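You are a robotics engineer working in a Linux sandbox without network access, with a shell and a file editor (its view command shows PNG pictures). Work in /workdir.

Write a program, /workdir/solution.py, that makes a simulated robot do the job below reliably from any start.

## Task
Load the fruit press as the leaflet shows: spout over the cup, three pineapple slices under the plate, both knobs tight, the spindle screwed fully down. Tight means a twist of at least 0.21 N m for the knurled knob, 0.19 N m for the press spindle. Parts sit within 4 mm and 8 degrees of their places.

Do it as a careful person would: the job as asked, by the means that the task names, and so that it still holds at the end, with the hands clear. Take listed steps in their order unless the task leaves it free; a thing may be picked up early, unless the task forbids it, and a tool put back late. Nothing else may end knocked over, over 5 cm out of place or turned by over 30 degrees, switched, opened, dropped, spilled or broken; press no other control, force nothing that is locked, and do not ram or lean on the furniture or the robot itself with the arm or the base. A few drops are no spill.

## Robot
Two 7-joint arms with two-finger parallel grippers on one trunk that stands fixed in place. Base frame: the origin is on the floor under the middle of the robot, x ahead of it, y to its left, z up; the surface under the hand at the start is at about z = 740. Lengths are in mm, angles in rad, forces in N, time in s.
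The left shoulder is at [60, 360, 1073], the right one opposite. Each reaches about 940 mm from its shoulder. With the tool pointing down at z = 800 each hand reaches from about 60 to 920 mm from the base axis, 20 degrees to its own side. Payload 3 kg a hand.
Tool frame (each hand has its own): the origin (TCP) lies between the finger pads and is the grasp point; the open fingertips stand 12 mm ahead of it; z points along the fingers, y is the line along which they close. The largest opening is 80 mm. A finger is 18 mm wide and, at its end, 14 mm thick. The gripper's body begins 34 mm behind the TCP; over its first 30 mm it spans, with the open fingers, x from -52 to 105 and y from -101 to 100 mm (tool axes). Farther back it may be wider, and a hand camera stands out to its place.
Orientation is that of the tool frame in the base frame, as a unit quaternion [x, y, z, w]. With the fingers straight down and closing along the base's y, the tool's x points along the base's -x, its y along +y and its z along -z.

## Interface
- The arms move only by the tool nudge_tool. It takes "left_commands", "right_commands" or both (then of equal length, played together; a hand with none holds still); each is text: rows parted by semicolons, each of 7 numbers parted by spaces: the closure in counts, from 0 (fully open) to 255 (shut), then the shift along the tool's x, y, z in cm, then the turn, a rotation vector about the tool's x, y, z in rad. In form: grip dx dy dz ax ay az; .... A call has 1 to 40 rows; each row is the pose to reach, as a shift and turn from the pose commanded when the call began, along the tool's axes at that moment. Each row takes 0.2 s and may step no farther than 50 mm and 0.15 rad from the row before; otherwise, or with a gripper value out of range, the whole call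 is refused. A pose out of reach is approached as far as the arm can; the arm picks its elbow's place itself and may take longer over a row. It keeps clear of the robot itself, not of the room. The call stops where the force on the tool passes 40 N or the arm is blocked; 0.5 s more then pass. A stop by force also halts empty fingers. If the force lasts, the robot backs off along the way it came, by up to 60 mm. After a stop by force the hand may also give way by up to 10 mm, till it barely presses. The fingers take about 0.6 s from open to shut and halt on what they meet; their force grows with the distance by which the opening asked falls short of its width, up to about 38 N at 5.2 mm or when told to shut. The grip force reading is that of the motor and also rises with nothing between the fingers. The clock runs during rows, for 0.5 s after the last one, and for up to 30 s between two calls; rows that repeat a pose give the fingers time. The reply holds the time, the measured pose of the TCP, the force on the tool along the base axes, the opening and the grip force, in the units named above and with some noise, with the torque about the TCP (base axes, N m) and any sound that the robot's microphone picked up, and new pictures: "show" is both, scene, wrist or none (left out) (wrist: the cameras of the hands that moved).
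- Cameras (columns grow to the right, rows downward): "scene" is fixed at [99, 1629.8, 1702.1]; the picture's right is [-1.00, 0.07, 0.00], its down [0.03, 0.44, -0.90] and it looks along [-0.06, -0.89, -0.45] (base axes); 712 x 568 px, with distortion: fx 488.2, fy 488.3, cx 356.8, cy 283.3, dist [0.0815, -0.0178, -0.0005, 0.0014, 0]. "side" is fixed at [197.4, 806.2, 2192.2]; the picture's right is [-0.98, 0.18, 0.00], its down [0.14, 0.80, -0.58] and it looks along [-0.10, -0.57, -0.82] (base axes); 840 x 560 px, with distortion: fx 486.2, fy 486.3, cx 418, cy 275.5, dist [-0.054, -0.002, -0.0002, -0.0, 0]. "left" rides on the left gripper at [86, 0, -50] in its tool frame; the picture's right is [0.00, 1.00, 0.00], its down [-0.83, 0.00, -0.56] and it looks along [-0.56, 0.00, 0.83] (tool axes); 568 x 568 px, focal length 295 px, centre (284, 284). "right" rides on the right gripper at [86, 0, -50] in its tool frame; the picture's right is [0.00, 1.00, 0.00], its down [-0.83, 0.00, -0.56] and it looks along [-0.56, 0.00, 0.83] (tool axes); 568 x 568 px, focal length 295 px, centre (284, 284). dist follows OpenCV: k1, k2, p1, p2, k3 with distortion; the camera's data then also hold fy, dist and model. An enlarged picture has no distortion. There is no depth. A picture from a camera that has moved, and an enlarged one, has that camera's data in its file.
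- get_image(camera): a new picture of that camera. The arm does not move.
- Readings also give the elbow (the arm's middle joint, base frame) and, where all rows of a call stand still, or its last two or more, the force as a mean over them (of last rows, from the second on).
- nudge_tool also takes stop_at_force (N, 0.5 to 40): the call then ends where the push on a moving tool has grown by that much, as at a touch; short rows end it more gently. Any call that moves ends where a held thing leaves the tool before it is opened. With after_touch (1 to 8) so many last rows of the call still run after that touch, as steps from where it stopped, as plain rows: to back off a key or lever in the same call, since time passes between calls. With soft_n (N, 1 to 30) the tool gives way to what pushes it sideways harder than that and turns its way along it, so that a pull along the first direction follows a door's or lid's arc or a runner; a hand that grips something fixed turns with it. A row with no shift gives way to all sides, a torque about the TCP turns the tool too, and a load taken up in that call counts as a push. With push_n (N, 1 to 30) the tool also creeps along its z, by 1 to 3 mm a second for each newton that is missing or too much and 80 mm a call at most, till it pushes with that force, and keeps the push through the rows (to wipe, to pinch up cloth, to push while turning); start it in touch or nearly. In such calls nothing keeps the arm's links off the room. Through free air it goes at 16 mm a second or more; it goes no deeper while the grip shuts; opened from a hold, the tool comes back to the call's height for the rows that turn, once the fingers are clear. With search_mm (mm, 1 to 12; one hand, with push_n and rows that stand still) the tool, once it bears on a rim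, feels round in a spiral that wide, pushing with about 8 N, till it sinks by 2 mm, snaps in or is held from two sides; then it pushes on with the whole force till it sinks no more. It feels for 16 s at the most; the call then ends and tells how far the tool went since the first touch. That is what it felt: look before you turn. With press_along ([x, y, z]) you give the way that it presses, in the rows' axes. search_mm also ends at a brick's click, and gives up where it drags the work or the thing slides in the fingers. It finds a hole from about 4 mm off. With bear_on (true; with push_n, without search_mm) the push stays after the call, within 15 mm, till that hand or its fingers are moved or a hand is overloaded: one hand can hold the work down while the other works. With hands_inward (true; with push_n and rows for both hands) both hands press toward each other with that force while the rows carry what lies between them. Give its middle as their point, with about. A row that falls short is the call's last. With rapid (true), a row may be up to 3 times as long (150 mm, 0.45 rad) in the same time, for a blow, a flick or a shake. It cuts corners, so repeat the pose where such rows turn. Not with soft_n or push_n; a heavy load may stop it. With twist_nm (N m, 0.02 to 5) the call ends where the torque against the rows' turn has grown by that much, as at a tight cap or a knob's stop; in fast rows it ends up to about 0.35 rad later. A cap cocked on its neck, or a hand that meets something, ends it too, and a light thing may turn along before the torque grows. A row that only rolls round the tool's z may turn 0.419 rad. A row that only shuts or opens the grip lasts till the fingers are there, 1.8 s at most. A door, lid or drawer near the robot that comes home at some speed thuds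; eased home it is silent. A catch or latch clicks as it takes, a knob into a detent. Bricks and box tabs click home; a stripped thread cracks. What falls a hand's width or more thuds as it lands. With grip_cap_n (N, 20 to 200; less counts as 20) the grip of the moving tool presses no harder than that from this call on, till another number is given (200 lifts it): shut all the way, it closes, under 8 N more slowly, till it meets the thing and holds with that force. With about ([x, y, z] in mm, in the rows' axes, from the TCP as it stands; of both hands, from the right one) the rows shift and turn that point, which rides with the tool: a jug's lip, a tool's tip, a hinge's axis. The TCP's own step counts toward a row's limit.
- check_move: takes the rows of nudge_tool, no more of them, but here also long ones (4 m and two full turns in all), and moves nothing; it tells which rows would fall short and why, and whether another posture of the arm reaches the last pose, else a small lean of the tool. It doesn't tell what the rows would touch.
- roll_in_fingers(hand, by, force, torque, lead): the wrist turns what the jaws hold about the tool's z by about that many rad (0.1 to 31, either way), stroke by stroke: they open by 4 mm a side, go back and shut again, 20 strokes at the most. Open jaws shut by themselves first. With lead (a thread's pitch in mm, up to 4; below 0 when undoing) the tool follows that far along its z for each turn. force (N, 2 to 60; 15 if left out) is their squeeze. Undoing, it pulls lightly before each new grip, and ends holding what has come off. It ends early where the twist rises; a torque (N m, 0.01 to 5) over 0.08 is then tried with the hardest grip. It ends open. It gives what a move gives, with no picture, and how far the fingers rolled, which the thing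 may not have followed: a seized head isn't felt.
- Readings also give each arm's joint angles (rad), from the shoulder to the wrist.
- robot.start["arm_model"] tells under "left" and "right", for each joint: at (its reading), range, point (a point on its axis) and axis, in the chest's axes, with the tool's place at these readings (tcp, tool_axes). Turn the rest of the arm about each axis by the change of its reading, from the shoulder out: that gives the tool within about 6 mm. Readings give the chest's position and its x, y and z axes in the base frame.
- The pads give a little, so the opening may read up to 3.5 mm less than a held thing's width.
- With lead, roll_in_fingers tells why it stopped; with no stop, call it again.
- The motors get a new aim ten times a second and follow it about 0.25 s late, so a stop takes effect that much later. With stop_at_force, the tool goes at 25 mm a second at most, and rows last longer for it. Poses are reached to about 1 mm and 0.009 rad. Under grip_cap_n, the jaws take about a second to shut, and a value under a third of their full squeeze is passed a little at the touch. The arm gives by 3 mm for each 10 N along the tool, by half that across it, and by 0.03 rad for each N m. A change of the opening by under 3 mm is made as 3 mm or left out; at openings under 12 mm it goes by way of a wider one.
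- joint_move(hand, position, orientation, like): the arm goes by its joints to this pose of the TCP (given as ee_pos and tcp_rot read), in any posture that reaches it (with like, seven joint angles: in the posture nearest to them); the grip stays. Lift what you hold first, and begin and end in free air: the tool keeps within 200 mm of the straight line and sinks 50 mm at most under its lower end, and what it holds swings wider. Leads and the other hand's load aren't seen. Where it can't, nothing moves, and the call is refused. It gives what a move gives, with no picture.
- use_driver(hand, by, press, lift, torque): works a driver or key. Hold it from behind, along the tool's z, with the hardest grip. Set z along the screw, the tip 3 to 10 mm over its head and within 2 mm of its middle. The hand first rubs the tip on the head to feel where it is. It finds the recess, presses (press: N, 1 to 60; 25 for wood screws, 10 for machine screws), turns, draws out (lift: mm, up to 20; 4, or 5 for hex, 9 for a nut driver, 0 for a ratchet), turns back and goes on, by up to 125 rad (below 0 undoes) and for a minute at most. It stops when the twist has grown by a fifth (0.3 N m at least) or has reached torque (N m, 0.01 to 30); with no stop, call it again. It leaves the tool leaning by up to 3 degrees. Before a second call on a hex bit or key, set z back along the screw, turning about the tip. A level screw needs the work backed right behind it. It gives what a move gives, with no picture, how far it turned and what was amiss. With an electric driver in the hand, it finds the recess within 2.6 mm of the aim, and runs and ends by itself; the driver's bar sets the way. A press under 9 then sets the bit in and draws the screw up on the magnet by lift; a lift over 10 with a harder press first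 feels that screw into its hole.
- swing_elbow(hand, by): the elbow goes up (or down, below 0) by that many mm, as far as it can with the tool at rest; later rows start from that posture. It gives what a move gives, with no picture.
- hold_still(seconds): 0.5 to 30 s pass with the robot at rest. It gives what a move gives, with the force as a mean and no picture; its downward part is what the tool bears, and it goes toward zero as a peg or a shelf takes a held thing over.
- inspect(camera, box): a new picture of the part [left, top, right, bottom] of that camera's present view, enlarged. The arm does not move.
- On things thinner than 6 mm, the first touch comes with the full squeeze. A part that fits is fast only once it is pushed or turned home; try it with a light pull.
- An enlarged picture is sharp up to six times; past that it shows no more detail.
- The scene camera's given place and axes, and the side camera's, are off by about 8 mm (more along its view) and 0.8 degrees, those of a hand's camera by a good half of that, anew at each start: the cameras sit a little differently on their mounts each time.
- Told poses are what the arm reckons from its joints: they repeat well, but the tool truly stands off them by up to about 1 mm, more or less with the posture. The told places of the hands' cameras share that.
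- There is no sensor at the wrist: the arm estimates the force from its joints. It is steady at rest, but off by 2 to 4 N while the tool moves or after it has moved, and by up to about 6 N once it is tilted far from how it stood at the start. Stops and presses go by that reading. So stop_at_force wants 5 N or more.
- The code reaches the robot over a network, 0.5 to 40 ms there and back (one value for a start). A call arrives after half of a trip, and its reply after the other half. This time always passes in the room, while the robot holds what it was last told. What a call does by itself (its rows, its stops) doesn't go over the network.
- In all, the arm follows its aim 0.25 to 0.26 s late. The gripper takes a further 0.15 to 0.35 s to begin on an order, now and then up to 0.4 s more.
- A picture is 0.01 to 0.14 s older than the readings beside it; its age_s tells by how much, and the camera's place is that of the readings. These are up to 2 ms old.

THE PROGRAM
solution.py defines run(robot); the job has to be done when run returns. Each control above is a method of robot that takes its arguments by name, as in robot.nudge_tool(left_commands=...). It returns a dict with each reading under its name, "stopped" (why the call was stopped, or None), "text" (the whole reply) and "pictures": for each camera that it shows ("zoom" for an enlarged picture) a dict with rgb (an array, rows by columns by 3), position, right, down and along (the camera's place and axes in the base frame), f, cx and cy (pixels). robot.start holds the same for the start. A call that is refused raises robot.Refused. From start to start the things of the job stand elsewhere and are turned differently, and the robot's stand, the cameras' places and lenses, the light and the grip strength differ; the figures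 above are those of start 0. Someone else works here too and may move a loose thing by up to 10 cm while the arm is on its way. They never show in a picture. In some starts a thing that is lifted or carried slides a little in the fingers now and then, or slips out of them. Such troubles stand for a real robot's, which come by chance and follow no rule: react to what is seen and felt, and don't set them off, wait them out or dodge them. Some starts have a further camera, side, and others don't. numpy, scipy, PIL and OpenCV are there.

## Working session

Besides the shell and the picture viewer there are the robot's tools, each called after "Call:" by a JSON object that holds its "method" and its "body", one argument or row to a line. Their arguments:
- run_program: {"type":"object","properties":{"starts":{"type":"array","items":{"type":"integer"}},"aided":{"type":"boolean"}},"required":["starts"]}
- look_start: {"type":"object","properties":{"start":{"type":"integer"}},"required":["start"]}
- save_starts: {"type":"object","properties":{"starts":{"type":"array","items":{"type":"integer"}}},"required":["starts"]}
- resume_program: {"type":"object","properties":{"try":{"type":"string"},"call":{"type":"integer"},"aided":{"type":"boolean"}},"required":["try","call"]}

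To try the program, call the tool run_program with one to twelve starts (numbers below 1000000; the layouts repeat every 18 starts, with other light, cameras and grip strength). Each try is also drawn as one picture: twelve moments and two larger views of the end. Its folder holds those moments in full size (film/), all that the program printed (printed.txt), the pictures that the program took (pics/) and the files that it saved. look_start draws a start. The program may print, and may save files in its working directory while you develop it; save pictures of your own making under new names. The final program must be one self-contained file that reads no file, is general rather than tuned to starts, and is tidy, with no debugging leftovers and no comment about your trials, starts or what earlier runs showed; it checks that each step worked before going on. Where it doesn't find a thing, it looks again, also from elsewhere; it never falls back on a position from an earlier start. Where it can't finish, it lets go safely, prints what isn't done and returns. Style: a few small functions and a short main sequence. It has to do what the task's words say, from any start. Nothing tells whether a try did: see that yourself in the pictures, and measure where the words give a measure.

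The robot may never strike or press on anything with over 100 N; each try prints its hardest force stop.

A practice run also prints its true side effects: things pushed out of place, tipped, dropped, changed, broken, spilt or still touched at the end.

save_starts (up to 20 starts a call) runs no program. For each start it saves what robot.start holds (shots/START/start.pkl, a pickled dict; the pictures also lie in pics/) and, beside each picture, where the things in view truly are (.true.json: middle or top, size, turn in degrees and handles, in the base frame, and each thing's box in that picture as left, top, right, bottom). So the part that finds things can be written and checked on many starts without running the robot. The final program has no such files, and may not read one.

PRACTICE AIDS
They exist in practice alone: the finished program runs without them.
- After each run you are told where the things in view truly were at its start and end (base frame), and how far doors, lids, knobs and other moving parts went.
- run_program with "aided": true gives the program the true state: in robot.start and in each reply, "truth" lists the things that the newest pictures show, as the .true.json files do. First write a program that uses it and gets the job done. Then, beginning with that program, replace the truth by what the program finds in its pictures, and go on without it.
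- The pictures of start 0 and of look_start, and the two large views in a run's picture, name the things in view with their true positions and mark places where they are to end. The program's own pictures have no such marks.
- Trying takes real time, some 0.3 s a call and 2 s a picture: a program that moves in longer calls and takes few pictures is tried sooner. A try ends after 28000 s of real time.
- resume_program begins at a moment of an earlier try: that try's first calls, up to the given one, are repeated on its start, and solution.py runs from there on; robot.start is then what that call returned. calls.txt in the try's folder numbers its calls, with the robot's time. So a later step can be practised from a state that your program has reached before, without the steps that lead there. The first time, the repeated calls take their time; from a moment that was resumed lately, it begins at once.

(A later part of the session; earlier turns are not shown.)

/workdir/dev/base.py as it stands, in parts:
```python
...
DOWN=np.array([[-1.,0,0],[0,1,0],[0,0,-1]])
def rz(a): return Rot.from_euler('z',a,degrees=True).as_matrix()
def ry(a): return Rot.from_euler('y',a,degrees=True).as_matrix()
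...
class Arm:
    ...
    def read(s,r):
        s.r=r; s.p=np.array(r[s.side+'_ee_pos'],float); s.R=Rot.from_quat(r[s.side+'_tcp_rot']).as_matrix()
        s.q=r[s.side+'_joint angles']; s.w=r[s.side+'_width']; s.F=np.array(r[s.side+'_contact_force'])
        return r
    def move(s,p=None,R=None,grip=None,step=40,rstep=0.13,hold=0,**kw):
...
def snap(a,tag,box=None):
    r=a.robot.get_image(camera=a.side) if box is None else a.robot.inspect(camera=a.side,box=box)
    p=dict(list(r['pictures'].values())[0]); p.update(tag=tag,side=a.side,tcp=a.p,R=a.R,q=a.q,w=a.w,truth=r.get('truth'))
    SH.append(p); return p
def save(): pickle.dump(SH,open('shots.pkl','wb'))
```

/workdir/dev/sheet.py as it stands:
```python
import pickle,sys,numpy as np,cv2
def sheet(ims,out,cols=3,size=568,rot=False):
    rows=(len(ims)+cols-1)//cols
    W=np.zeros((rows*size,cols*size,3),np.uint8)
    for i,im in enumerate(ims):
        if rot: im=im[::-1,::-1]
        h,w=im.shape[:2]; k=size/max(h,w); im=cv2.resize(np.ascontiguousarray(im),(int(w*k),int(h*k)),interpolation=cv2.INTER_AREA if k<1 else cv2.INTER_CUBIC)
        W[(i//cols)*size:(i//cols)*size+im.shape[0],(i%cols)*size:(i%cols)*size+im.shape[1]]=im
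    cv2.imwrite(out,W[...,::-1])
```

Call:
{"method": "run_program", "body": {
  "starts": [0],
  "aided": true
}}

```text
start 0: the program ran to its end; ended at 133 s after 107 calls; force stops 0; side effects: none; picture: runs/005_start0/film.png
truly, at the start (base frame, mm): fruit press frame middle [673.0, -36.0, 829.0], turned 1.0 degrees; juice cup middle [725.0, 305.0, 764.0], turned -90.0 degrees; spouted juice pan middle [747.0, 157.0, 755.0], turned -90.0 degrees; perforated sleeve middle [785.0, 265.0, 779.0], turned -90.0 degrees; pineapple slice middle [638.0, 301.0, 752.0], turned -90.0 degrees; pineapple slice middle [502.0, 183.0, 748.0], turned -27.0 degrees; pineapple slice middle [629.0, 161.0, 752.0], turned -163.0 degrees; press plate middle [555.0, -463.0, 757.0], turned 93.0 degrees; press crossbar middle [703.0, -350.0, 770.0], turned -97.0 degrees; knurled knob middle [815.0, -441.0, 754.0], turned -20.0 degrees; knurled knob middle [597.0, -399.0, 759.0], turned 88.0 degrees; press spindle middle [631.0, -241.0, 765.0], turned 100.0 degrees; press parts board middle [703.0, -350.0, 765.0], turned -97.0 degrees; red press tray middle [710.0, 215.0, 745.0], turned -90.0 degrees; fruit press leaflet middle [967.0, -32.0, 873.0], turned -93.0 degrees
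truly, at the end (base frame, mm): fruit press frame middle [673.0, -36.0, 829.0], turned 1.0 degrees; juice cup middle [674.0, -99.0, 772.0], turned -145.0 degrees; spouted juice pan middle [673.0, -20.0, 807.0], turned 0.0 degrees; perforated sleeve middle [672.0, -6.0, 835.0], turned -110.0 degrees; pineapple slice middle [638.0, 301.0, 752.0], turned -90.0 degrees; pineapple slice middle [674.0, -6.0, 812.0], turned -47.0 degrees; pineapple slice middle [671.0, 226.0, 752.0], turned -162.0 degrees; press plate middle [555.0, -463.0, 757.0], turned 93.0 degrees; press crossbar middle [703.0, -350.0, 770.0], turned -97.0 degrees; knurled knob middle [815.0, -441.0, 754.0], turned -20.0 degrees; knurled knob middle [597.0, -399.0, 759.0], turned 88.0 degrees; press spindle middle [631.0, -241.0, 765.0], turned 100.0 degrees; fruit press leaflet middle [967.0, -32.0, 873.0], turned -93.0 degrees; red press tray middle [710.0, 214.0, 745.0], turned -90.0 degrees; press parts board middle [703.0, -350.0, 765.0], turned -97.0 degrees
 0.209, 0.52, -0.04]
   err [ 0.4  0.1 -0.1] [-0.11 -0.11  0.11]
left to [638. 301. 801.] at [638.4 301.1 801.3] F [-1.5  2.6  0.5] w 71.8 stop None q [0.305, 0.548, -0.195, 2.087, 0.209, 0.52, -0.04]
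   err [0.4 0.1 0.3] [-0.11 -0.23  0.11]
left to [638. 301. 801.] at [637.5 301.7 801.4] F [-1.1  1.7  0.1] w 71.8 stop None q [0.311, 0.548, -0.201, 2.087, 0.201, 0.525, -0.037]
   err [-0.5  0.7  0.4] [ 0.23  0.11 -0.23]
left to [638. 301. 761.] at [638.8 300.  763.4] F [-0.5  0.7  1. ] w 71.8 stop stopped in row 2 (left hand): the force on the tool changed by as much as was asked; the commanded pose now lies on the row's line, as far along as the tool got q [0.293, 0.639, -0.173, 2.058, 0.22, 0.464, -0.047]
grip 56 -> 53.0 26.4 [-0.2  0.2  0.1] stopped in row 1 (left hand): the held thing left the tool; the commanded pose is now the measured one
left to [ 638.  301. 1000.] at [ 638.2  301.  1000.5] F [ 0.2  0.8 -1. ] w 56.2 stop None q [0.344, 0.18, -0.251, 2.035, 0.059, 0.935, 0.058]
left to [ 672.5   -6.  1000. ] at [673.5  -5.1 999.6] F [0.6 1.8 0.5] w 56.2 stop None q [0.59, 0.583, -0.07, 1.417, 0.038, 1.143, 0.173]
left to [672.5  -6.  903. ] at [672.6  -6.8 902.4] F [ 1.4 -0.1 -0.8] w 56.2 stop None q [0.586, 0.691, -0.058, 1.499, 0.037, 0.951, 0.169]
   err [ 0.1 -0.8 -0.6] [ 0.3  -0.29 -0.04]
left to [672.5  -6.  903. ] at [672.7  -5.9 902.4] F [ 1.5  0.  -0.6] w 56.2 stop None q [0.579, 0.691, -0.052, 1.496, 0.047, 0.956, 0.161]
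   err [ 0.2  0.1 -0.6] [-0.19  0.27 -0.04]
left to [672.5  -6.  883. ] at [673.   -6.1 884. ] F [-0.5  0.6  0.6] w 56.2 stop stopped in row 4 (left hand): the force on the tool changed by as much as was asked; the commanded pose now lies on the row's line, as far along as the tool got q [0.578, 0.719, -0.051, 1.499, 0.047, 0.927, 0.161]
  dz 1.0
grip 64 -> 64.3 0.1 [-0.5  0.3  0.2] None
9
right_finger_force: 0.1
right_joint angles: [-0.021, -0.295, -0.068, 2.447, -0.023, 0.988, -0.073]
right_elbow: [47.2, -365.0, 1399.1]
left joints allow a turn about the tool's z of: [4.189, -2.269]
chest position: [0.0, -0.1, 1073.0]
chest axes: [[1.0, 0.0, 0.0], [0.0, 1.0, 0.0], [0.0, 0.0, 1.0]]
left to [ 672.5   -6.  1000. ] at [671.9  -7.  999.3] F [0.6 1.6 0.5] w 64.3 stop None q [0.578, 0.578, -0.049, 1.428, 0.03, 1.133, 0.173]
   TRUE pineapple slice [638.0, 301.0, 752.0] -90.0 0 [744.0, 761.0]
   TRUE pineapple slice [674.0, -6.0, 812.0] -47.0 0 [804.0, 821.0]
   TRUE pineapple slice [671.0, 226.0, 752.0] -162.0 0 [744.0, 761.0]
```

```bash
cd /workdir; sed 's/ q \[.*//' runs/005_start0/printed.txt | grep -v '^right_\|^chest' | cut -c1-420 | head -120; python3 -c "
import sys;sys.path.insert(0,'dev')
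from sheet import *
S=pickle.load(open('runs/005_start0/shots.pkl','rb'))
sheet([s['rgb'] for s in S][:10],'pics/a.png',cols=5,size=390,rot=True)"
```

```text
{'stopped': None, 'text': 'left hand would fall short: row 1 (row 1: the arm is stretched; short by 125.0 mm and 0.0 rad; no clear posture reaches the last pose from here)', 'left hand would fall short': 'row 1 (row 1: the arm is stretched; short by 125.0 mm and 0.0 rad; no clear posture reaches the last pose from here)', 'truth': [{'name': 'fruit press frame', 'centre': [673.0, -36.0, 829.0], 'size': [190.0, 210.0, 
every row is in reach
left hand would fall short: row 2 (row 2: joint 2, 7 at its end (1 is at the shoulder); short by 2.0 mm and 0.349 rad; another posture of the arm reaches the last pose)
right to [ 500. -400. 1050.] at [ 499.4 -399.8 1050.1] F [-1.6 -0.7 -2.4] w 79.9 stop None
left to [ 725.  305. 1000.] at [ 725.1  304.8 1000.1] F [-1.8  0.4 -1.6] w 79.9 stop None
grip 66 -> 66.0 0.0 [-2.   0.8 -0.7] None
left to [725. 305. 820.] at [725.8 304.9 820.4] F [-1.4  1.4  0.2] w 66.0 stop None
   err [ 0.8 -0.1  0.4] [-0.03 -0.11 -0.08]
left to [725. 305. 820.] at [725.2 305.2 820.1] F [-1.   1.7  0.5] w 66.0 stop None
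   err [0.2 0.2 0.1] [-0.03 -0.11 -0.08]
left to [725. 305. 820.] at [725.1 305.2 820. ] F [-1.   1.7  0.6] w 66.0 stop None
   err [0.1 0.2 0. ] [-0.03 -0.11 -0.08]
left to [725. 305. 780.] at [723.9 305.1 779.7] F [0.8 0.7 1.2] w 66.0 stop None
grip 47 -> 51.8 38.1 [0.6 1.2 1. ] None
left to [ 725.  305. 1000.] at [ 724.3  304.2 1000.1] F [ 0.   4.2 -1. ] w 51.8 stop None
left to [ 674.1  -98.  1000. ] at [673.7 -97.5 998.5] F [ 0.2  1.3 -2. ] w 51.8 stop None
left to [674.1 -98.  808. ] at [674.3 -98.  807.3] F [-0.9  1.2  0.5] w 51.8 stop None
   err [ 0.19 -0.01 -0.7 ] [ 0.16 -0.16 -0.11]
left to [674.1 -98.  808. ] at [674.6 -97.7 807.8] F [0.2 0.6 0.6] w 51.8 stop None
   err [ 0.49  0.29 -0.2 ] [-0.16  0.16 -0.03]
left to [674.1 -98.  785. ] at [674.4 -98.3 787.9] F [0.1 0.3 2.6] w 51.8 stop stopped in row 5 (left hand): the force on the tool changed by as much as was asked; the commanded pose now lies on the row's line, as far along as the tool got
  dz -0.10000000000002274
grip 62 -> 61.9 0.0 [0.  0.3 2.5] None
9
left joints allow a turn about the tool's z of: [2.967, -3.142]
left to [ 674.1  -98.  1000. ] at [ 672.8  -98.8 1000.3] F [0.5 1.6 0.6] w 61.9 stop None
   TRUE juice cup [674.0, -99.0, 772.0] -145.0 0 [752.0, 792.0]
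left to [ 698.  157. 1000.] at [ 698.1  157.4 1000.2] F [-0.1  0.5 -0.5] w 61.9 stop None
grip 40 -> 39.8 0.0 [-0.2  0.8 -0.4] None
left to [698. 157. 798.] at [698.1 157.  797.8] F [-0.8  2.2  0.9] w 39.8 stop None
   err [ 0.1  0.  -0.2] [ 0.11 -0.34  0.34]
left to [698. 157. 798.] at [698.5 156.8 798.9] F [-0.7  2.1 -0.4] w 39.8 stop None
   err [ 0.5 -0.2  0.9] [ 0.11  0.23 -0.11]
left to [698. 157. 798.] at [697.3 157.1 797.8] F [-0.3  2.3  0.3] w 39.8 stop None
   err [-0.7  0.1 -0.2] [ 0.11  0.23 -0.11]
left to [698. 157. 758.] at [698.7 156.8 757.9] F [-0.5  2.   1.3] w 39.8 stop None
grip 0 -> 20.9 38.2 [1.4 1.9 0.1] None
left to [ 698.  157. 1000.] at [697.6 156.2 999.7] F [-1.   0.7 -1.9] w 20.9 stop None
   TRUE spouted juice pan [747.0, 156.0, 996.0] -90.0 1 [984.0, 1009.0]
left to [ 673.6  -70.  1000. ] at [ 673.1  -69.8 1000.8] F [ 1.   0.5 -1.2] w 20.9 stop None
left to [673.6 -70.  830. ] at [672.6 -70.5 829.7] F [ 0.8  2.3 -2.3] w 20.9 stop None
   err [-1.02 -0.51 -0.3 ] [-0.08  0.4   0.13]
left to [673.6 -70.  830. ] at [673.7 -69.7 830.5] F [ 0.6  2.  -2. ] w 20.9 stop None
   err [0.08 0.29 0.5 ] [-0.08 -0.08  0.21]
left to [673.6 -70.  807. ] at [674.  -70.7 810. ] F [ 0.4 -0.4  0.7] w 20.9 stop stopped in row 5 (left hand): the force on the tool changed by as much as was asked; the commanded pose now lies on the row's line, as far along as the tool got
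  dz 0.0
grip 32 -> 31.7 0.0 [ 0.2 -0.1  1. ] None
9
left joints allow a turn about the tool's z of: [6.109, -0.175]
left to [ 673.6  -70.  1000. ] at [ 674.4  -68.6 1000.1] F [ 0.2  1.8 -1.8] w 31.7 stop None
   TRUE spouted juice pan [673.0, -20.0, 807.0] 0.0 0 [796.0, 818.0]
left to [ 785.  265. 1000.] at [784.3 264.  999.7] F [0.7 0.3 0. ] w 31.7 stop None
grip 80 -> 79.7 0.1 [1.6 0.4 0.1] None
left to [785. 265. 848.] at [784.7 265.7 848.3] F [-0.7 -0.8  0.8] w 79.7 stop None
   err [-0.3  0.7  0.3] [-0.11  0.23  0.  ]
left to [785. 265. 848.] at [784.6 264.5 848.5] F [-0.4 -0.5  1.2] w 79.7 stop None
   err [-0.4 -0.5  0.5] [-0.11  0.11  0.  ]
left to [785. 265. 848.] at [785.5 265.2 847.2] F [-0.5 -0.1  1.2] w 79.7 stop None
   err [ 0.5  0.2 -0.8] [0.34 0.11 0.  ]
left to [785. 265. 808.] at [784.9 264.8 808.5] F [-0.4  0.7  2.3] w 79.7 stop None
grip 64 -> 70.1 37.8 [-0.2  1.   2. ] None
left to [ 785.  265. 1000.] at [784.9 264.7 999.9] F [-0.2  2.6 -0.9] w 70.1 stop None
left to [ 672.5   -6.  1000. ] at [ 672.6   -5.9 1001.1] F [ 0.6  0.5 -2. ] w 70.1 stop None
left to [672.5  -6.  883. ] at [672.7  -5.6 882.7] F [ 0.4  0.4 -1.1] w 70.1 stop None
   err [ 0.2  0.4 -0.3] [-0.19  0.27 -0.04]
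left to [672.5  -6.  883. ] at [672.5  -7.  883.2] F [ 0.8  0.9 -1.6] w 70.1 stop None
   err [ 0.  -1.   0.2] [-0.15 -0.21 -0.15]
left to [672.5  -6.  860. ] at [672.9  -6.1 864.5] F [ 0.3  2.9 -0.4] w 70.1 stop stopped in row 5 (left hand): the force on the tool changed by as much as was asked; the commanded pose now lies on the row's line, as far along as the tool got
  dz 1.5
grip 80 -> 79.9 0.1 [ 0.5  2.3 -1. ] None
9
left joints allow a turn about the tool's z of: [4.189, -2.269]
left to [ 672.5   -6.  1000. ] at [ 673.6   -5.7 1000.5] F [ 0.1  1.3 -0.7] w 79.9 stop None
   TRUE perforated sleeve [672.0, -6.0, 835.0] -110.0 0 [800.0, 870.0]
left to [ 502.  183. 1000.] at [ 500.7  182.2 1000.2] F [1.3 1.2 0.8] w 79.9 stop None
grip 72 -> 72.0 0.0 [1.2 0.2 0.9] None
left to [502. 183. 797.] at [502.3 183.7 796.9] F [1.2 0.8 1. ] w 72.0 stop None
   err [ 0.3  0.7 -0.1] [ 0.23  0.11 -0.34]
left to [502. 183. 797.] at [502.4 182.9 797. ] F [0.7 0.7 1.1] w 72.0 stop None
   err [ 0.4 -0.1  0. ] [-0.34  0.23  0.23]
left to [502. 183. 797.] at [502.3 182.7 797. ] F [1.  0.4 0.5] w 72.0 stop None
   err [ 0.3 -0.3  0. ] [ 0.11 -0.46  0.23]
left to [502. 183. 757.] at [501.3 182.9 757.4] F [0.4 0.4 0.3] w 72.0 stop None
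grip 55 -> 52.8 29.0 [ 1.3 -0.1  3.4] stopped in row 1 (left hand): the held thing left the tool; the commanded pose is now the measured one
left to [ 502.  183. 1000.] at [502.4 183.1 999.8] F [-0.3  1.9 -0.5] w 52.8 stop None
left to [ 672.5   -6.  1000. ] at [ 671.9   -6.  1001.5] F [1.1 1.8 0.6] w 52.8 stop None
left to [672.5  -6.  903. ] at [672.8  -5.9 901.7] F [ 1.9 -0.1  0.5] w 52.8 stop None
   err [ 0.3  0.1 -1.3] [0.25 0.07 0.08]
left to [672.5  -6.  903. ] at [672.7  -5.8 903.3] F [ 1.5 -0.2  0.1] w 52.8 stop None
   err [0.2 0.2 0.3] [0.25 0.07 0.08]
left to [672.5  -6.  883. ] at [672.8  -5.7 884.1] F [-0.1  0.9  3.2] w 52.8 stop None
  dz 1.1000000000000227
grip 64 -> 63.6 0.0 [0.2 0.4 3.9] None
finger_force: 0.1
left joints allow a turn about the tool's z of: [4.189, -2.269]
left to [ 672.5   -6.  1000. ] at [672.3  -5.6 999.1] F [ 0.8  0.1 -1.3] w 63.8 stop None
   TRUE pineapple slice [638.0, 301.0, 752.0] -90.0 0 [744.0, 761.0]
   TRUE pineapple slice [674.0, -6.0, 812.0] -47.0 0 [804.0, 821.0]
   TRUE pineapple slice [629.0, 161.0, 752.0] -163.0 0 [744.0, 761.0]
left to [ 629.  161. 1000.] at [ 629.5  161.4 1000.1] F [2.5 0.4 0.5] w 63.8 stop None
grip 72 -> 71.8 0.1 [2.2 0.4 0.8] None
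left to [629. 161. 801.] at [628.7 161.2 800.6] F [-0.9  1.9 -1.9] w 71.8 stop None
   err [-0.3  0.2 -0.4] [-0.11  0.   -0.23]
left to [629. 161. 801.] at [629.3 161.1 800.9] F [-1.   1.8 -2.5] w 71.8 stop None
   err [ 0.3  0.1 -0.1] [-0.11  0.    0.34]
left to [629. 161. 801.] at [629.2 160.6 801. ] F [-0.8  2.2 -2.4] w 71.8 stop None
   err [ 0.2 -0.4  0. ] [ 0.46 -0.11 -0.23]
left to [629. 161. 761.] at [628.9 161.3 761.4] F [0.3 1.1 1.6] w 71.8 stop None
grip 53 -> 52.8 0.0 [0.3 1.  1.4] None
left to [ 629.  161. 1000.] at [629.  161.1 999.9] F [-0.5  1.4 -0.2] w 52.8 stop None
left to [ 672.5   -6.  1000. ] at [672.9  -5.8 999.3] F [-1.   3.4  0.1] w 52.8 stop None
left to [672.5  -6.  903. ] at [672.6  -6.7 902.5] F [0.9 2.  1. ] w 52.8 stop None
   err [ 0.1 -0.7 -0.5] [-0.11  0.02 -0.04]
left to [672.5  -6.  903. ] at [672.4  -5.9 903.6] F [0.8 1.6 0.1] w 52.8 stop None
   err [-0.1  0.1  0.6] [-0.11  0.02 -0.04]
left to [672.5  -6.  883. ] at [672.6  -5.7 883.9] F [ 1.  -0.4  0.6] w 52.8 stop stopped in row 5 (left hand): the force on the tool changed by as much as was asked; the commanded pose now lies on the row's line, as far along as the tool got
  dz 0.8999999999999773
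grip 64 -> 63.8 0.1 [ 0.9 -0.4  0.4] None
9
left joints allow a turn about the tool's z of: [4.189, -2.269]
```

View /workdir/pics/a.png

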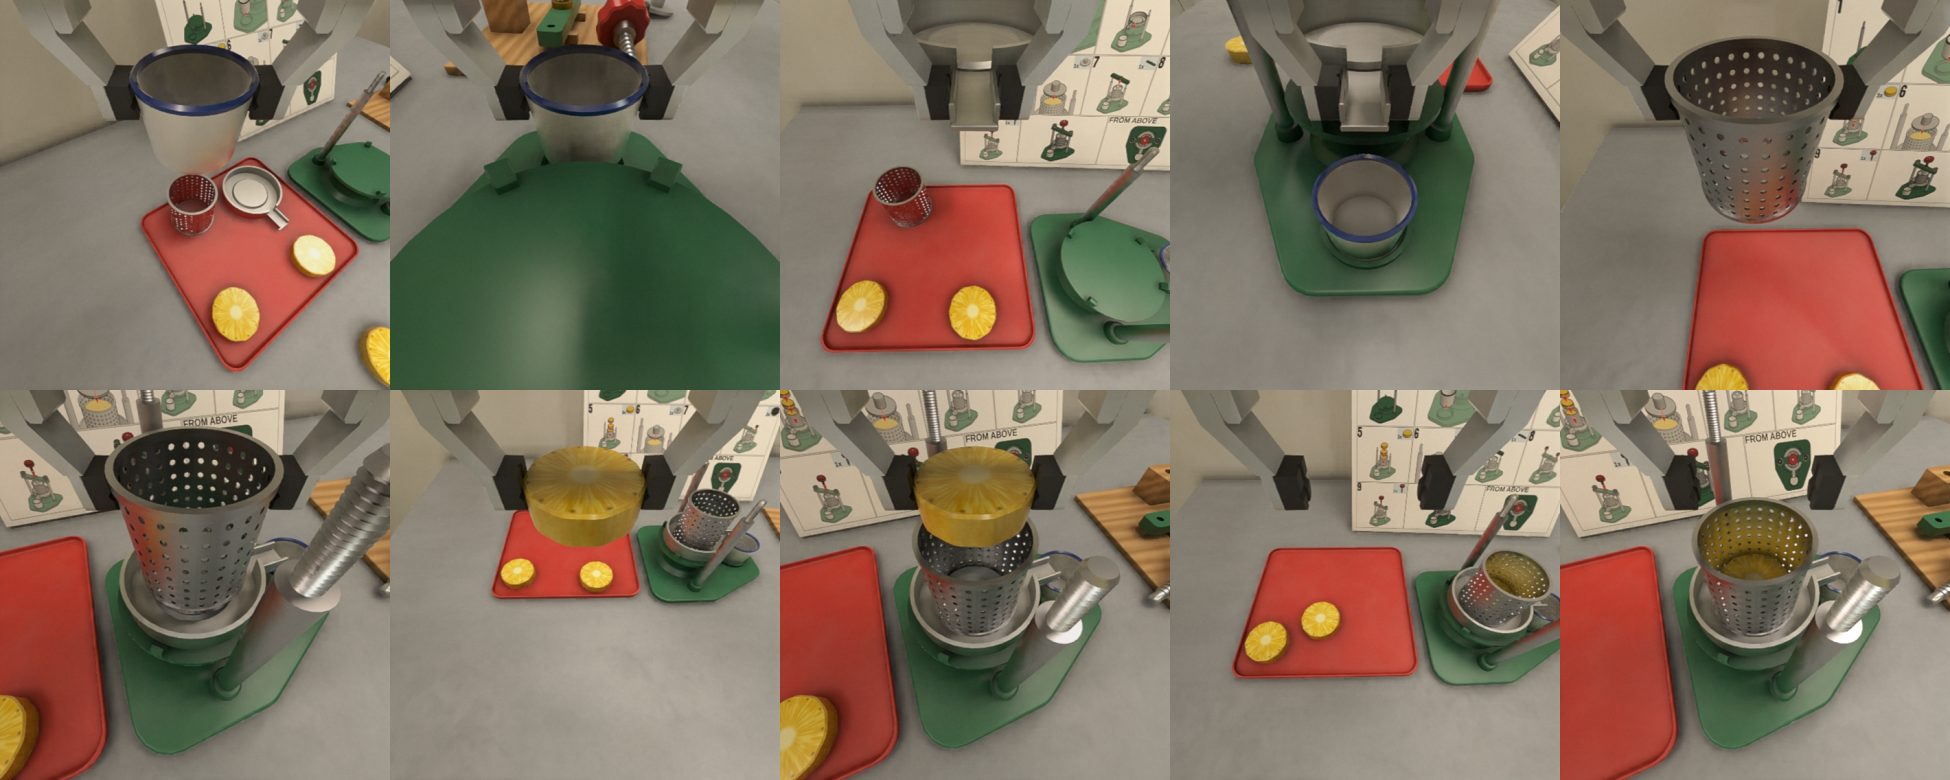

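```bash
cd /workdir; cat >> dev/base.py <<'E'
Z=np.array([0,0,1.])
def fine(a,p,R,n=3):
    for i in range(n):
        a.move(p,R,hold=1)
        if np.abs(a.p-p).max()<.45: break
def grip(a,w,**kw):
    a.grip=int(round(255*(1-w/80))); r=a.read(a.robot.nudge_tool(**{a.side+'_commands':'%d 0 0 0 0 0 0'%a.grip},**kw))
    print('grip',w,'->',a.w,r[a.side+'_finger_force'],a.F,r['stopped']); return r
def tr(a,*names):
    r=a.robot.get_image(camera=a.side); out=[]
    for t in r['truth']:
        if any(n in t['name'] for n in names): print('   TRUE',t['name'],t['centre'],t['yaw'],t['tilt'],t['foot_top_z'],{k:v for k,v in t.items() if k not in('name','centre','size','yaw','tilt','foot_top_z','box')}); out.append(t)
    return out
def said(r,a):
    print('  >>',r['stopped'],{k:v for k,v in r.items() if k not in('text','truth','pictures','stopped') and not k.startswith(('left_','right_','chest'))},a.p,a.F,r[a.side+'_torque'],a.w)
E
cat dev/base.py > solution.py; cat >> solution.py <<'E'
def run(robot):
    L=Arm(robot,'left'); A=Arm(robot,'right')
    A.move([500,-400,1050])
    for d in ['0 0 0','0 0 0','0.02 0 0','0.02 0 0','0.02 0 0','0.02 0 0','-0.08 0 0','0 0.05 0','0 -0.05 0','0 0 0.05','0 0 -0.05','3 0 0','-3 0 0','0 3 0','0 -3 0','0 0 3','0 0 -3','0 0 0']:
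        A.read(robot.nudge_tool(right_commands='0 %s 0 0 0'%d)); print(d,A.p,A.r['right_tcp_rot'])
    O=np.array([672.5,-6,740]); ex=rz(1)@[1,0,0]; ey=rz(1)@[0,1,0]
    def pick(a,p,yaw,w0,w1,name=None,R=None,**kw):
        R=rz(yaw)@DOWN if R is None else R; p=np.array(p,float)
        a.move([*p[:2],1000],R); grip(a,w0); fine(a,p-40*R[:,2],R)
        if name:
            c=min((np.array(t['centre']) for t in tr(a,name)),key=lambda c:np.linalg.norm(c-p)); p[:2]=c[:2]; fine(a,p+40*Z,R)
        a.move(p,R,stop_at_force=8); grip(a,w1,**kw); a.move([*p[:2],1000],R,hold=3); snap(a,'held')
    def place(a,p,yaw,w,name,over=3):
        R=rz(yaw)@DOWN
        a.move([*p[:2],1000],R); fine(a,p+25*Z,R); snap(a,'over'); r=a.move(p-over*Z,R,stop_at_force=6,step=5); print('  dz',a.p[2]-p[2]); r=grip(a,w); said(r,a); a.move([*p[:2],1000],R); tr(a,name)
    pick(L,[725,305,780],-34,66,47,'cup'); place(L,O-92*ey+48*Z,-89,62,'cup')
    pick(L,[762-64,157,758],0,40,0); place(L,O-64*ey+70*Z,91,32,'pan')
    pick(L,[785,265,808],0,80,64,'sleeve'); place(L,O+124*Z,-20,80,'sleeve')
    pick(L,[502,183,756],0,72,0,'slice',grip_cap_n=20); place(L,O+143*Z,-20,64,'slice',0)
    pick(L,[629,161,760],0,72,0,'slice',grip_cap_n=20); place(L,O+143*Z,-20,64,'slice',0)
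    pick(L,[638,301,760],0,72,0,'slice',grip_cap_n=20); place(L,O+143*Z,-20,64,'slice',0)
    L.move([450,350,1050],DOWN)
    n=np.array([-4,-.77,21.2]); n/=np.linalg.norm(n); R=Rot.align_vectors([n],[Z])[0].as_matrix()@DOWN
    pick(A,np.array([553.2,-463.7,767])-0*n,0,40,0,R=R); A.move(None,DOWN); tr(A,'plate'); place(A,O+133*Z,20,30,'plate',6)
    pick(A,[703,-350.5,774],83.4,42,0); tr(A,'bar'); place(A,O+166*Z,91,40,'bar')
    save()
E
```

```text
(no output)
```

Call:
{"method": "run_program", "body": {
  "starts": [0],
  "aided": true
}}

```text
start 0: the program ran to its end; ended at 198 s after 168 calls; force stops 0; side effects: none; picture: runs/006_start0/film.png
truly, at the start (base frame, mm): fruit press frame middle [673.0, -36.0, 829.0], turned 1.0 degrees; juice cup middle [725.0, 305.0, 764.0], turned -90.0 degrees; spouted juice pan middle [747.0, 157.0, 755.0], turned -90.0 degrees; perforated sleeve middle [785.0, 265.0, 779.0], turned -90.0 degrees; pineapple slice middle [638.0, 301.0, 752.0], turned -90.0 degrees; pineapple slice middle [502.0, 183.0, 748.0], turned -27.0 degrees; pineapple slice middle [629.0, 161.0, 752.0], turned -163.0 degrees; press plate middle [555.0, -463.0, 757.0], turned 93.0 degrees; press crossbar middle [703.0, -350.0, 770.0], turned -97.0 degrees; knurled knob middle [815.0, -441.0, 754.0], turned -20.0 degrees; knurled knob middle [597.0, -399.0, 759.0], turned 88.0 degrees; press spindle middle [631.0, -241.0, 765.0], turned 100.0 degrees; press parts board middle [703.0, -350.0, 765.0], turned -97.0 degrees; red press tray middle [710.0, 215.0, 745.0], turned -90.0 degrees; fruit press leaflet middle [967.0, -32.0, 873.0], turned -93.0 degrees
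truly, at the end (base frame, mm): fruit press frame middle [673.0, -36.0, 829.0], turned 1.0 degrees; juice cup middle [674.0, -97.0, 772.0], turned -144.0 degrees; spouted juice pan middle [672.0, -20.0, 807.0], turned 1.0 degrees; perforated sleeve middle [672.0, -7.0, 835.0], turned -110.0 degrees; pineapple slice middle [672.0, -10.0, 846.0], turned -116.0 degrees; pineapple slice middle [672.0, -6.0, 812.0], turned -47.0 degrees; pineapple slice middle [670.0, -9.0, 829.0], turned 180.0 degrees; press plate middle [672.0, -5.0, 866.0], turned 112.0 degrees; press crossbar middle [672.0, -6.0, 888.0], turned -89.0 degrees; knurled knob middle [815.0, -441.0, 754.0], turned -20.0 degrees; knurled knob middle [597.0, -399.0, 759.0], turned 88.0 degrees; press spindle middle [629.0, -242.0, 765.0], turned 120.0 degrees; fruit press leaflet middle [967.0, -32.0, 873.0], turned -93.0 degrees; red press tray middle [711.0, 212.0, 745.0], turned -90.0 degrees; press parts board middle [703.0, -350.0, 765.0], turned -97.0 degrees
by as much as was asked; the commanded pose now lies on the row's line, as far along as the tool got q [0.417, 0.714, 0.129, 1.536, -0.106, 0.897, 0.236]
  dz 3.1000000000000227
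grip 30 -> 30.7 0.1 [-1.8  0.3 -1.5] None
  >> None {'time': 175.8, "right joints allow a turn about the tool's z of": [2.269, -4.189]} [672.7  -5.9 875.1] [-1.8  0.3 -1.5] [-0.32, -0.14, -0.05] 30.7
right to [ 672.5   -6.  1000. ] at [672.4  -6.1 999.9] F [-1.6  0.8 -1. ] w 30.7 stop None q [0.414, 0.562, 0.145, 1.457, -0.093, 1.131, 0.218]
   TRUE press plate [672.0, -6.0, 866.0] 112.0 0 [855.0, 878.0] {}
right to [ 703.  -350.5 1000. ] at [ 700.6 -350.8  999.9] F [-2.9  0.3 -0.6] w 30.7 stop None q [-0.136, 0.353, 0.168, 1.785, -0.061, 1.016, -1.398]
grip 42 -> 41.5 0.1 [-3.2  0.1 -1.5] None
right to [ 703.  -350.5  814. ] at [ 703.2 -350.6  813.3] F [-3.  -1.  -2.7] w 41.5 stop None q [-0.11, 0.651, 0.129, 1.843, -0.134, 0.653, -1.354]
right to [ 703.  -350.5  814. ] at [ 703.3 -350.5  813.7] F [-3.2 -0.8 -2.3] w 41.5 stop None q [-0.108, 0.651, 0.129, 1.843, -0.134, 0.653, -1.354]
right to [ 703.  -350.5  774. ] at [ 702.8 -350.1  774.7] F [-2.3  0.7 -1. ] w 41.5 stop None q [-0.106, 0.735, 0.126, 1.813, -0.141, 0.607, -1.353]
grip 0 -> 27.8 38.6 [-2.4  0.6 -1.3] None
right to [ 703.  -350.5 1000. ] at [ 703.1 -349.7  999.5] F [-2.4 -1.5 -4.1] w 27.8 stop None q [-0.148, 0.358, 0.185, 1.778, -0.075, 1.014, -1.393]
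   TRUE press crossbar [703.0, -350.0, 995.0] -96.0 0 [984.0, 1005.0] {}
right to [ 672.5   -6.  1000. ] at [ 672.2   -6.  1000. ] F [-1.5 -2.  -4.9] w 27.8 stop None q [0.272, 0.579, 0.326, 1.457, -0.197, 1.136, -0.955]
right to [672.5  -6.  931. ] at [672.3  -5.8 930.3] F [-0.9 -0.3 -7. ] w 27.8 stop None q [0.278, 0.654, 0.311, 1.518, -0.223, 1.002, -0.939]
right to [672.5  -6.  931. ] at [672.5  -6.1 930.8] F [-0.7 -0.3 -6.8] w 27.8 stop None q [0.278, 0.654, 0.311, 1.518, -0.223, 1.004, -0.939]
right to [672.5  -6.  903. ] at [672.7  -6.1 903.6] F [-2.3  0.2 -5. ] w 27.8 stop None q [0.281, 0.696, 0.304, 1.52, -0.23, 0.967, -0.937]
  dz -2.3999999999999773
grip 40 -> 39.8 0.1 [-2.1 -0.5 -0.5] None
  >> None {'time': 196.4, "right joints allow a turn about the tool's z of": [3.491, -2.967]} [672.4  -6.1 903.7] [-2.1 -0.5 -0.5] [0.06, -0.26, -0.21] 39.8
right to [ 672.5   -6.  1000. ] at [672.8  -6.1 999.5] F [-1.4  0.4 -1.5] w 39.8 stop None q [0.269, 0.579, 0.33, 1.457, -0.199, 1.134, -0.963]
   TRUE press crossbar [672.0, -6.0, 888.0] -89.0 0 [878.0, 898.0] {}
```

```bash
cd /workdir; sed 's/ q \[.*//' runs/006_start0/printed.txt | head -19; sed 's/ q \[.*//' runs/006_start0/printed.txt | grep 'grip\|TRUE\|dz' | cut -c1-200 | tail -42; python3 -c "
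import sys;sys.path.insert(0,'dev')
from sheet import *
S=pickle.load(open('runs/006_start0/shots.pkl','rb'))
ims=[s['rgb'][::-1,::-1] for s in S][-4:]
import glob
ims+=[cv2.imread(f)[::-1,::-1,::-1] for f in sorted(glob.glob('runs/006_start0/pics/*right.png'))[-1:]]
sheet(ims,'pics/a.png',cols=3,size=568)"; tail -22 runs/006_start0/calls.txt | tr '\n' ';'
```

```text
right to [ 500. -400. 1050.] at [ 499.8 -400.1 1050.3] F [-1.4 -1.2 -3. ] w 79.9 stop None
0 0 0 [ 500.  -399.9 1050.3] [0.0, 1.0, 0.0, 0.0]
0 0 0 [ 500.  -399.9 1050.4] [0.0, 1.0, 0.0, 0.0]
0.02 0 0 [ 500.  -399.9 1050.3] [0.0, 1.0, 0.0, 0.0]
0.02 0 0 [ 500.  -399.9 1050.3] [0.0, 1.0, 0.0, 0.0]
0.02 0 0 [ 500.  -399.9 1050.3] [0.0, 1.0, 0.0, 0.0]
0.02 0 0 [ 498.9 -399.7 1050.3] [0.0, 1.0, 0.0, 0.0]
-0.08 0 0 [ 500.1 -399.6 1050.1] [0.0, 1.0, 0.0, 0.0]
0 0.05 0 [ 500.1 -399.7 1050.2] [0.0, 1.0, 0.0, 0.0]
0 -0.05 0 [ 500.1 -399.7 1050.2] [0.0, 1.0, 0.0, 0.0]
0 0 0.05 [ 500.1 -399.8 1049.2] [0.0, 1.0, 0.0, 0.0]
0 0 -0.05 [ 499.8 -399.8 1050.5] [0.0, 1.0, 0.0, 0.0]
3 0 0 [ 469.8 -400.3 1050.1] [0.0, 1.0, 0.0, 0.0]
-3 0 0 [ 500.3 -399.7 1049.8] [0.0, 1.0, 0.0, -0.001]
0 3 0 [ 499.8 -370.4 1050.2] [0.0, 1.0, -0.001, 0.0]
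0 -3 0 [ 499.8 -400.3 1050.2] [-0.001, 1.0, 0.001, 0.0]
0 0 3 [ 499.9 -400.5 1020.2] [0.0, 1.0, 0.0, 0.0]
0 0 -3 [ 500.2 -400.6 1050.4] [0.0, 1.0, 0.0, 0.0]
0 0 0 [ 500.  -400.4 1050.3] [0.0, 1.0, 0.0, 0.0]
grip 72 -> 72.0 0.0 [1.1 0.9 0.4] None
   TRUE pineapple slice [638.0, 301.0, 752.0] -90.0 0 [744.0, 761.0] {}
   TRUE pineapple slice [502.0, 183.0, 748.0] -27.0 0 [740.0, 757.0] {}
   TRUE pineapple slice [629.0, 161.0, 752.0] -163.0 0 [744.0, 761.0] {}
grip 0 -> 54.5 17.3 [-0.9  0.9 -1. ] None
  dz 0.8999999999999773
grip 64 -> 63.8 0.1 [1.3 2.  1.5] None
   TRUE pineapple slice [638.0, 301.0, 752.0] -90.0 0 [744.0, 761.0] {}
   TRUE pineapple slice [673.0, -6.0, 812.0] -47.0 0 [804.0, 821.0] {}
   TRUE pineapple slice [629.0, 161.0, 752.0] -163.0 0 [744.0, 761.0] {}
grip 72 -> 72.0 0.1 [0.7 0.5 1.1] None
   TRUE pineapple slice [638.0, 301.0, 752.0] -90.0 0 [744.0, 761.0] {}
   TRUE pineapple slice [673.0, -6.0, 812.0] -47.0 0 [804.0, 821.0] {}
   TRUE pineapple slice [629.0, 161.0, 752.0] -163.0 0 [744.0, 761.0] {}
grip 0 -> 54.2 16.8 [-0.6  0.1 -0.5] None
  dz 1.0
grip 64 -> 63.6 0.0 [ 0.9 -0.2  3.4] None
   TRUE pineapple slice [638.0, 301.0, 752.0] -90.0 0 [744.0, 761.0] {}
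   TRUE pineapple slice [672.0, -6.0, 812.0] -47.0 0 [804.0, 821.0] {}
   TRUE pineapple slice [671.0, -8.0, 829.0] -180.0 0 [821.0, 838.0] {}
grip 72 -> 71.8 0.0 [-1.3 -0.1 -2. ] None
   TRUE pineapple slice [638.0, 301.0, 752.0] -90.0 0 [744.0, 761.0] {}
   TRUE pineapple slice [672.0, -6.0, 812.0] -47.0 0 [804.0, 821.0] {}
   TRUE pineapple slice [671.0, -8.0, 829.0] -180.0 0 [821.0, 838.0] {}
grip 0 -> 54.0 17.1 [0.  2.7 1.9] None
  dz 0.8999999999999773
grip 64 -> 63.8 0.0 [-0.4  0.4  1.2] None
   TRUE pineapple slice [672.0, -11.0, 846.0] -115.0 0 [838.0, 855.0] {}
   TRUE pineapple slice [672.0, -6.0, 812.0] -47.0 0 [804.0, 821.0] {}
   TRUE pineapple slice [670.0, -10.0, 829.0] 180.0 0 [821.0, 838.0] {}
grip 40 -> 40.1 0.1 [-2.5  0.4 -1.7] None
grip 0 -> 20.6 37.5 [-1.8 -1.2 -2.2] None
   TRUE press plate [552.0, -464.0, 989.0] 92.0 0 [978.0, 1001.0] {}
  dz 3.1000000000000227
grip 30 -> 30.7 0.1 [-1.8  0.3 -1.5] None
   TRUE press plate [672.0, -6.0, 866.0] 112.0 0 [855.0, 878.0] {}
grip 42 -> 41.5 0.1 [-3.2  0.1 -1.5] None
grip 0 -> 27.8 38.6 [-2.4  0.6 -1.3] None
   TRUE press crossbar [703.0, -350.0, 995.0] -96.0 0 [984.0, 1005.0] {}
  dz -2.3999999999999773
grip 40 -> 39.8 0.1 [-2.1 -0.5 -0.5] None
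   TRUE press crossbar [672.0, -6.0, 888.0] -89.0 0 [878.0, 898.0] {}
147 172.9 s get_image;148 174.9 s nudge_tool;149 175.8 s nudge_tool;150 177.1 s nudge_tool;151 177.1 s get_image;152 179.4 s nudge_tool;153 180.3 s nudge_tool;154 182.2 s nudge_tool;155 183.1 s nudge_tool;156 185.3 s nudge_tool;157 186.9 s nudge_tool;158 189.2 s nudge_tool;159 189.2 s get_image;160 189.2 s get_image;161 191.6 s nudge_tool;162 192.7 s nudge_tool;163 193.6 s nudge_tool;164 193.6 s get_image;165 195.3 s nudge_tool;166 196.4 s nudge_tool;167 197.5 s nudge_tool;168 197.5 s get_image;
```

View /workdir/pics/a.png

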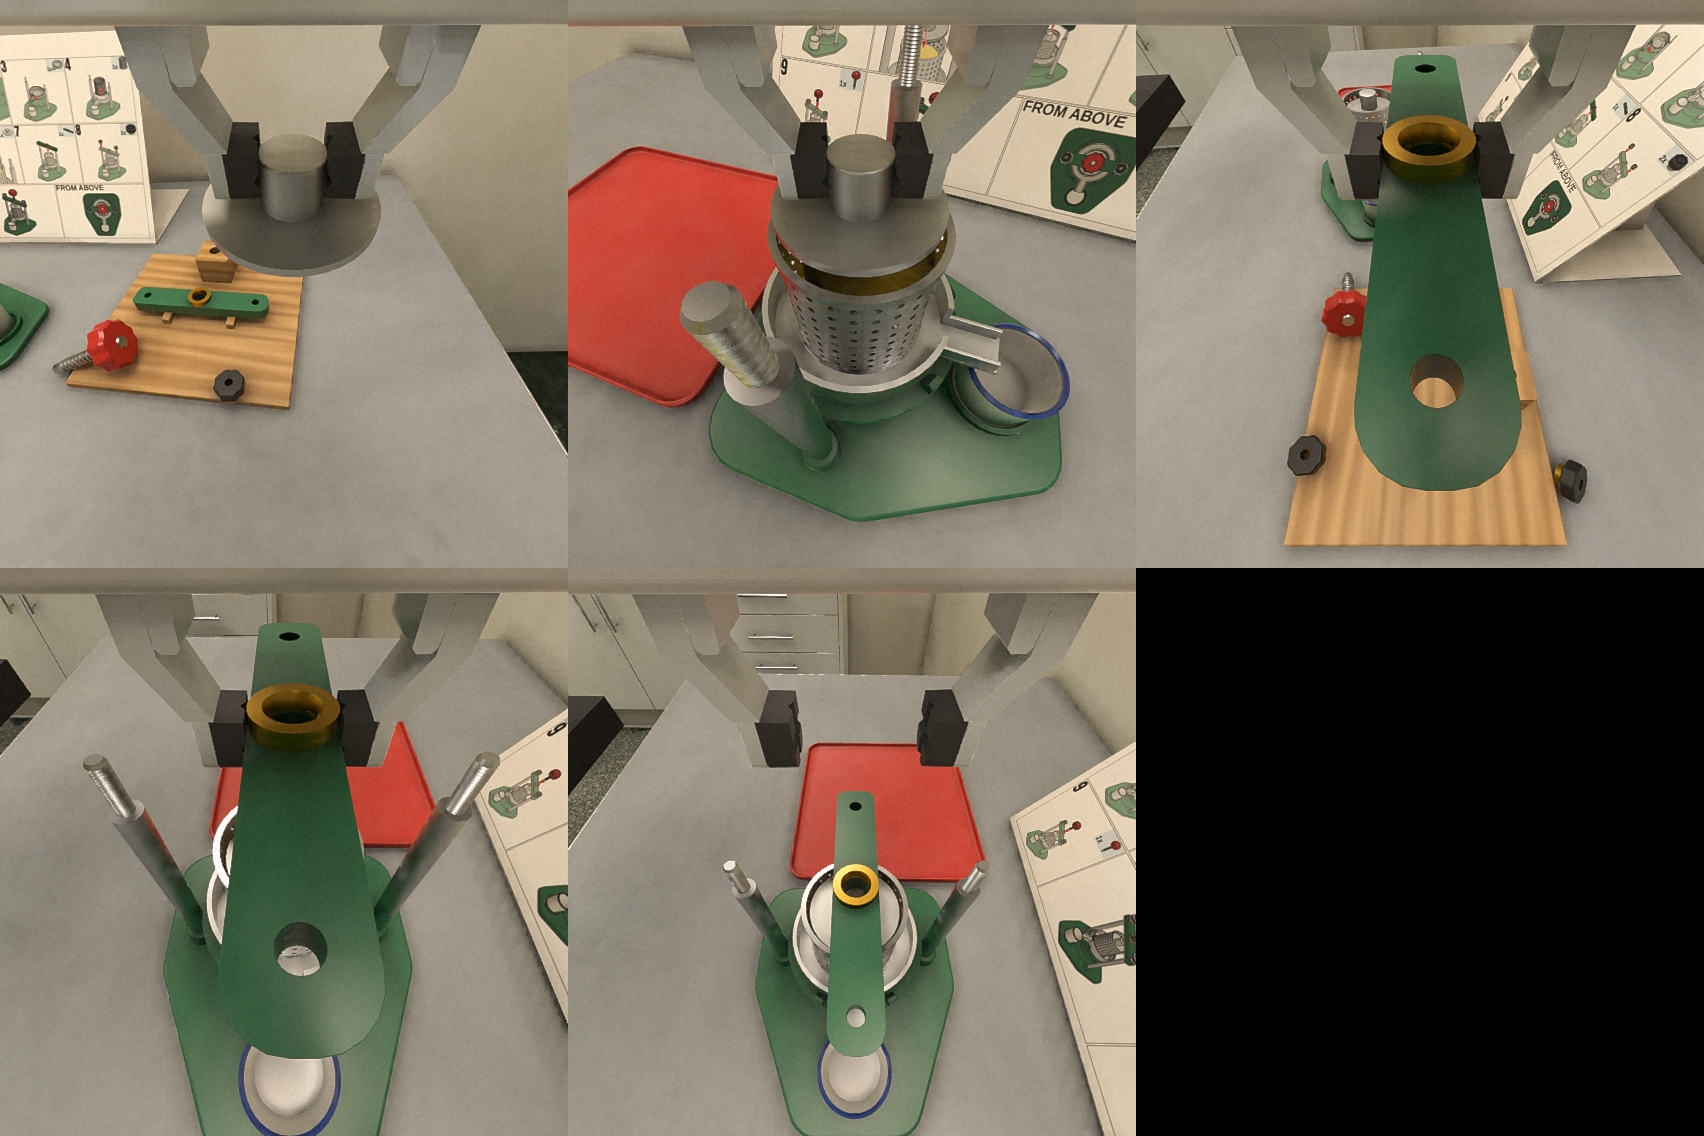

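```bash
cd /workdir; cat dev/base.py > solution.py; cat >> solution.py <<'E'
def run(robot):
    A=Arm(robot,'right'); A.grip=255
    O=np.array([672.5,-6.2,740]); ex=rz(1.1)@[1,0,0]; ey=rz(1.1)@[0,1,0]
    R=rz(1.1)@DOWN; p=O+166*Z
    A.move([*p[:2],1000],R); fine(A,p+32*Z,R); snap(A,'over'); r=A.move(p-3*Z,R,stop_at_force=8,step=5); print('  dz',A.p[2]-p[2]); said(r,A)
    if A.p[2]>p[2]+3:
        r=A.read(robot.nudge_tool(right_commands='255 0 0 0 0 0 0',push_n=10,search_mm=3)); said(r,A)
        r=A.move(A.p*[1,1,0]+(p[2]-3)*Z,A.R,stop_at_force=8,step=5); said(r,A)
    grip(A,40); A.move([*p[:2],1000],R); tr(A,'bar')
    A.move([720,-60,1030],ry(-20)@DOWN); grip(A,80); snap(A,'leaf'); snap(A,'leaf',[200,200,295,295]); snap(A,'leaf',[200,260,295,355]); snap(A,'leaf',[140,170,235,265]);snap(A,'leaf',[140,240,235,335])
    A.move([597,-399,1000],DOWN); grip(A,44); k=tr(A,'knob'); fine(A,np.array([597.2,-398.9,800]),DOWN); A.move([597.2,-398.9,766],DOWN,stop_at_force=8); grip(A,0)
    A.move([597,-399,1000],DOWN); snap(A,'held',[214,340,354,480]); tr(A,'knob')
    p=O-68*ex+(178+16)*Z
    A.move([*p[:2],1000],DOWN); fine(A,p+8*Z,DOWN); snap(A,'over',[184,280,384,480]); r=A.move(p-10*Z,DOWN,stop_at_force=6,step=3); said(r,A); tr(A,'knob')
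    r=A.read(robot.nudge_tool(right_commands='255 0 0 0 0 0 0',push_n=8,search_mm=3)); said(r,A); tr(A,'knob')
    for i in range(4):
        r=A.read(robot.roll_in_fingers(hand='right',by=20,lead=1.25,torque=0.3)); said(r,A); print(r['text'][:200]); tr(A,'knob')
    snap(A,'end',[184,280,384,480])
    save()
E
```

```text
(no output)
```

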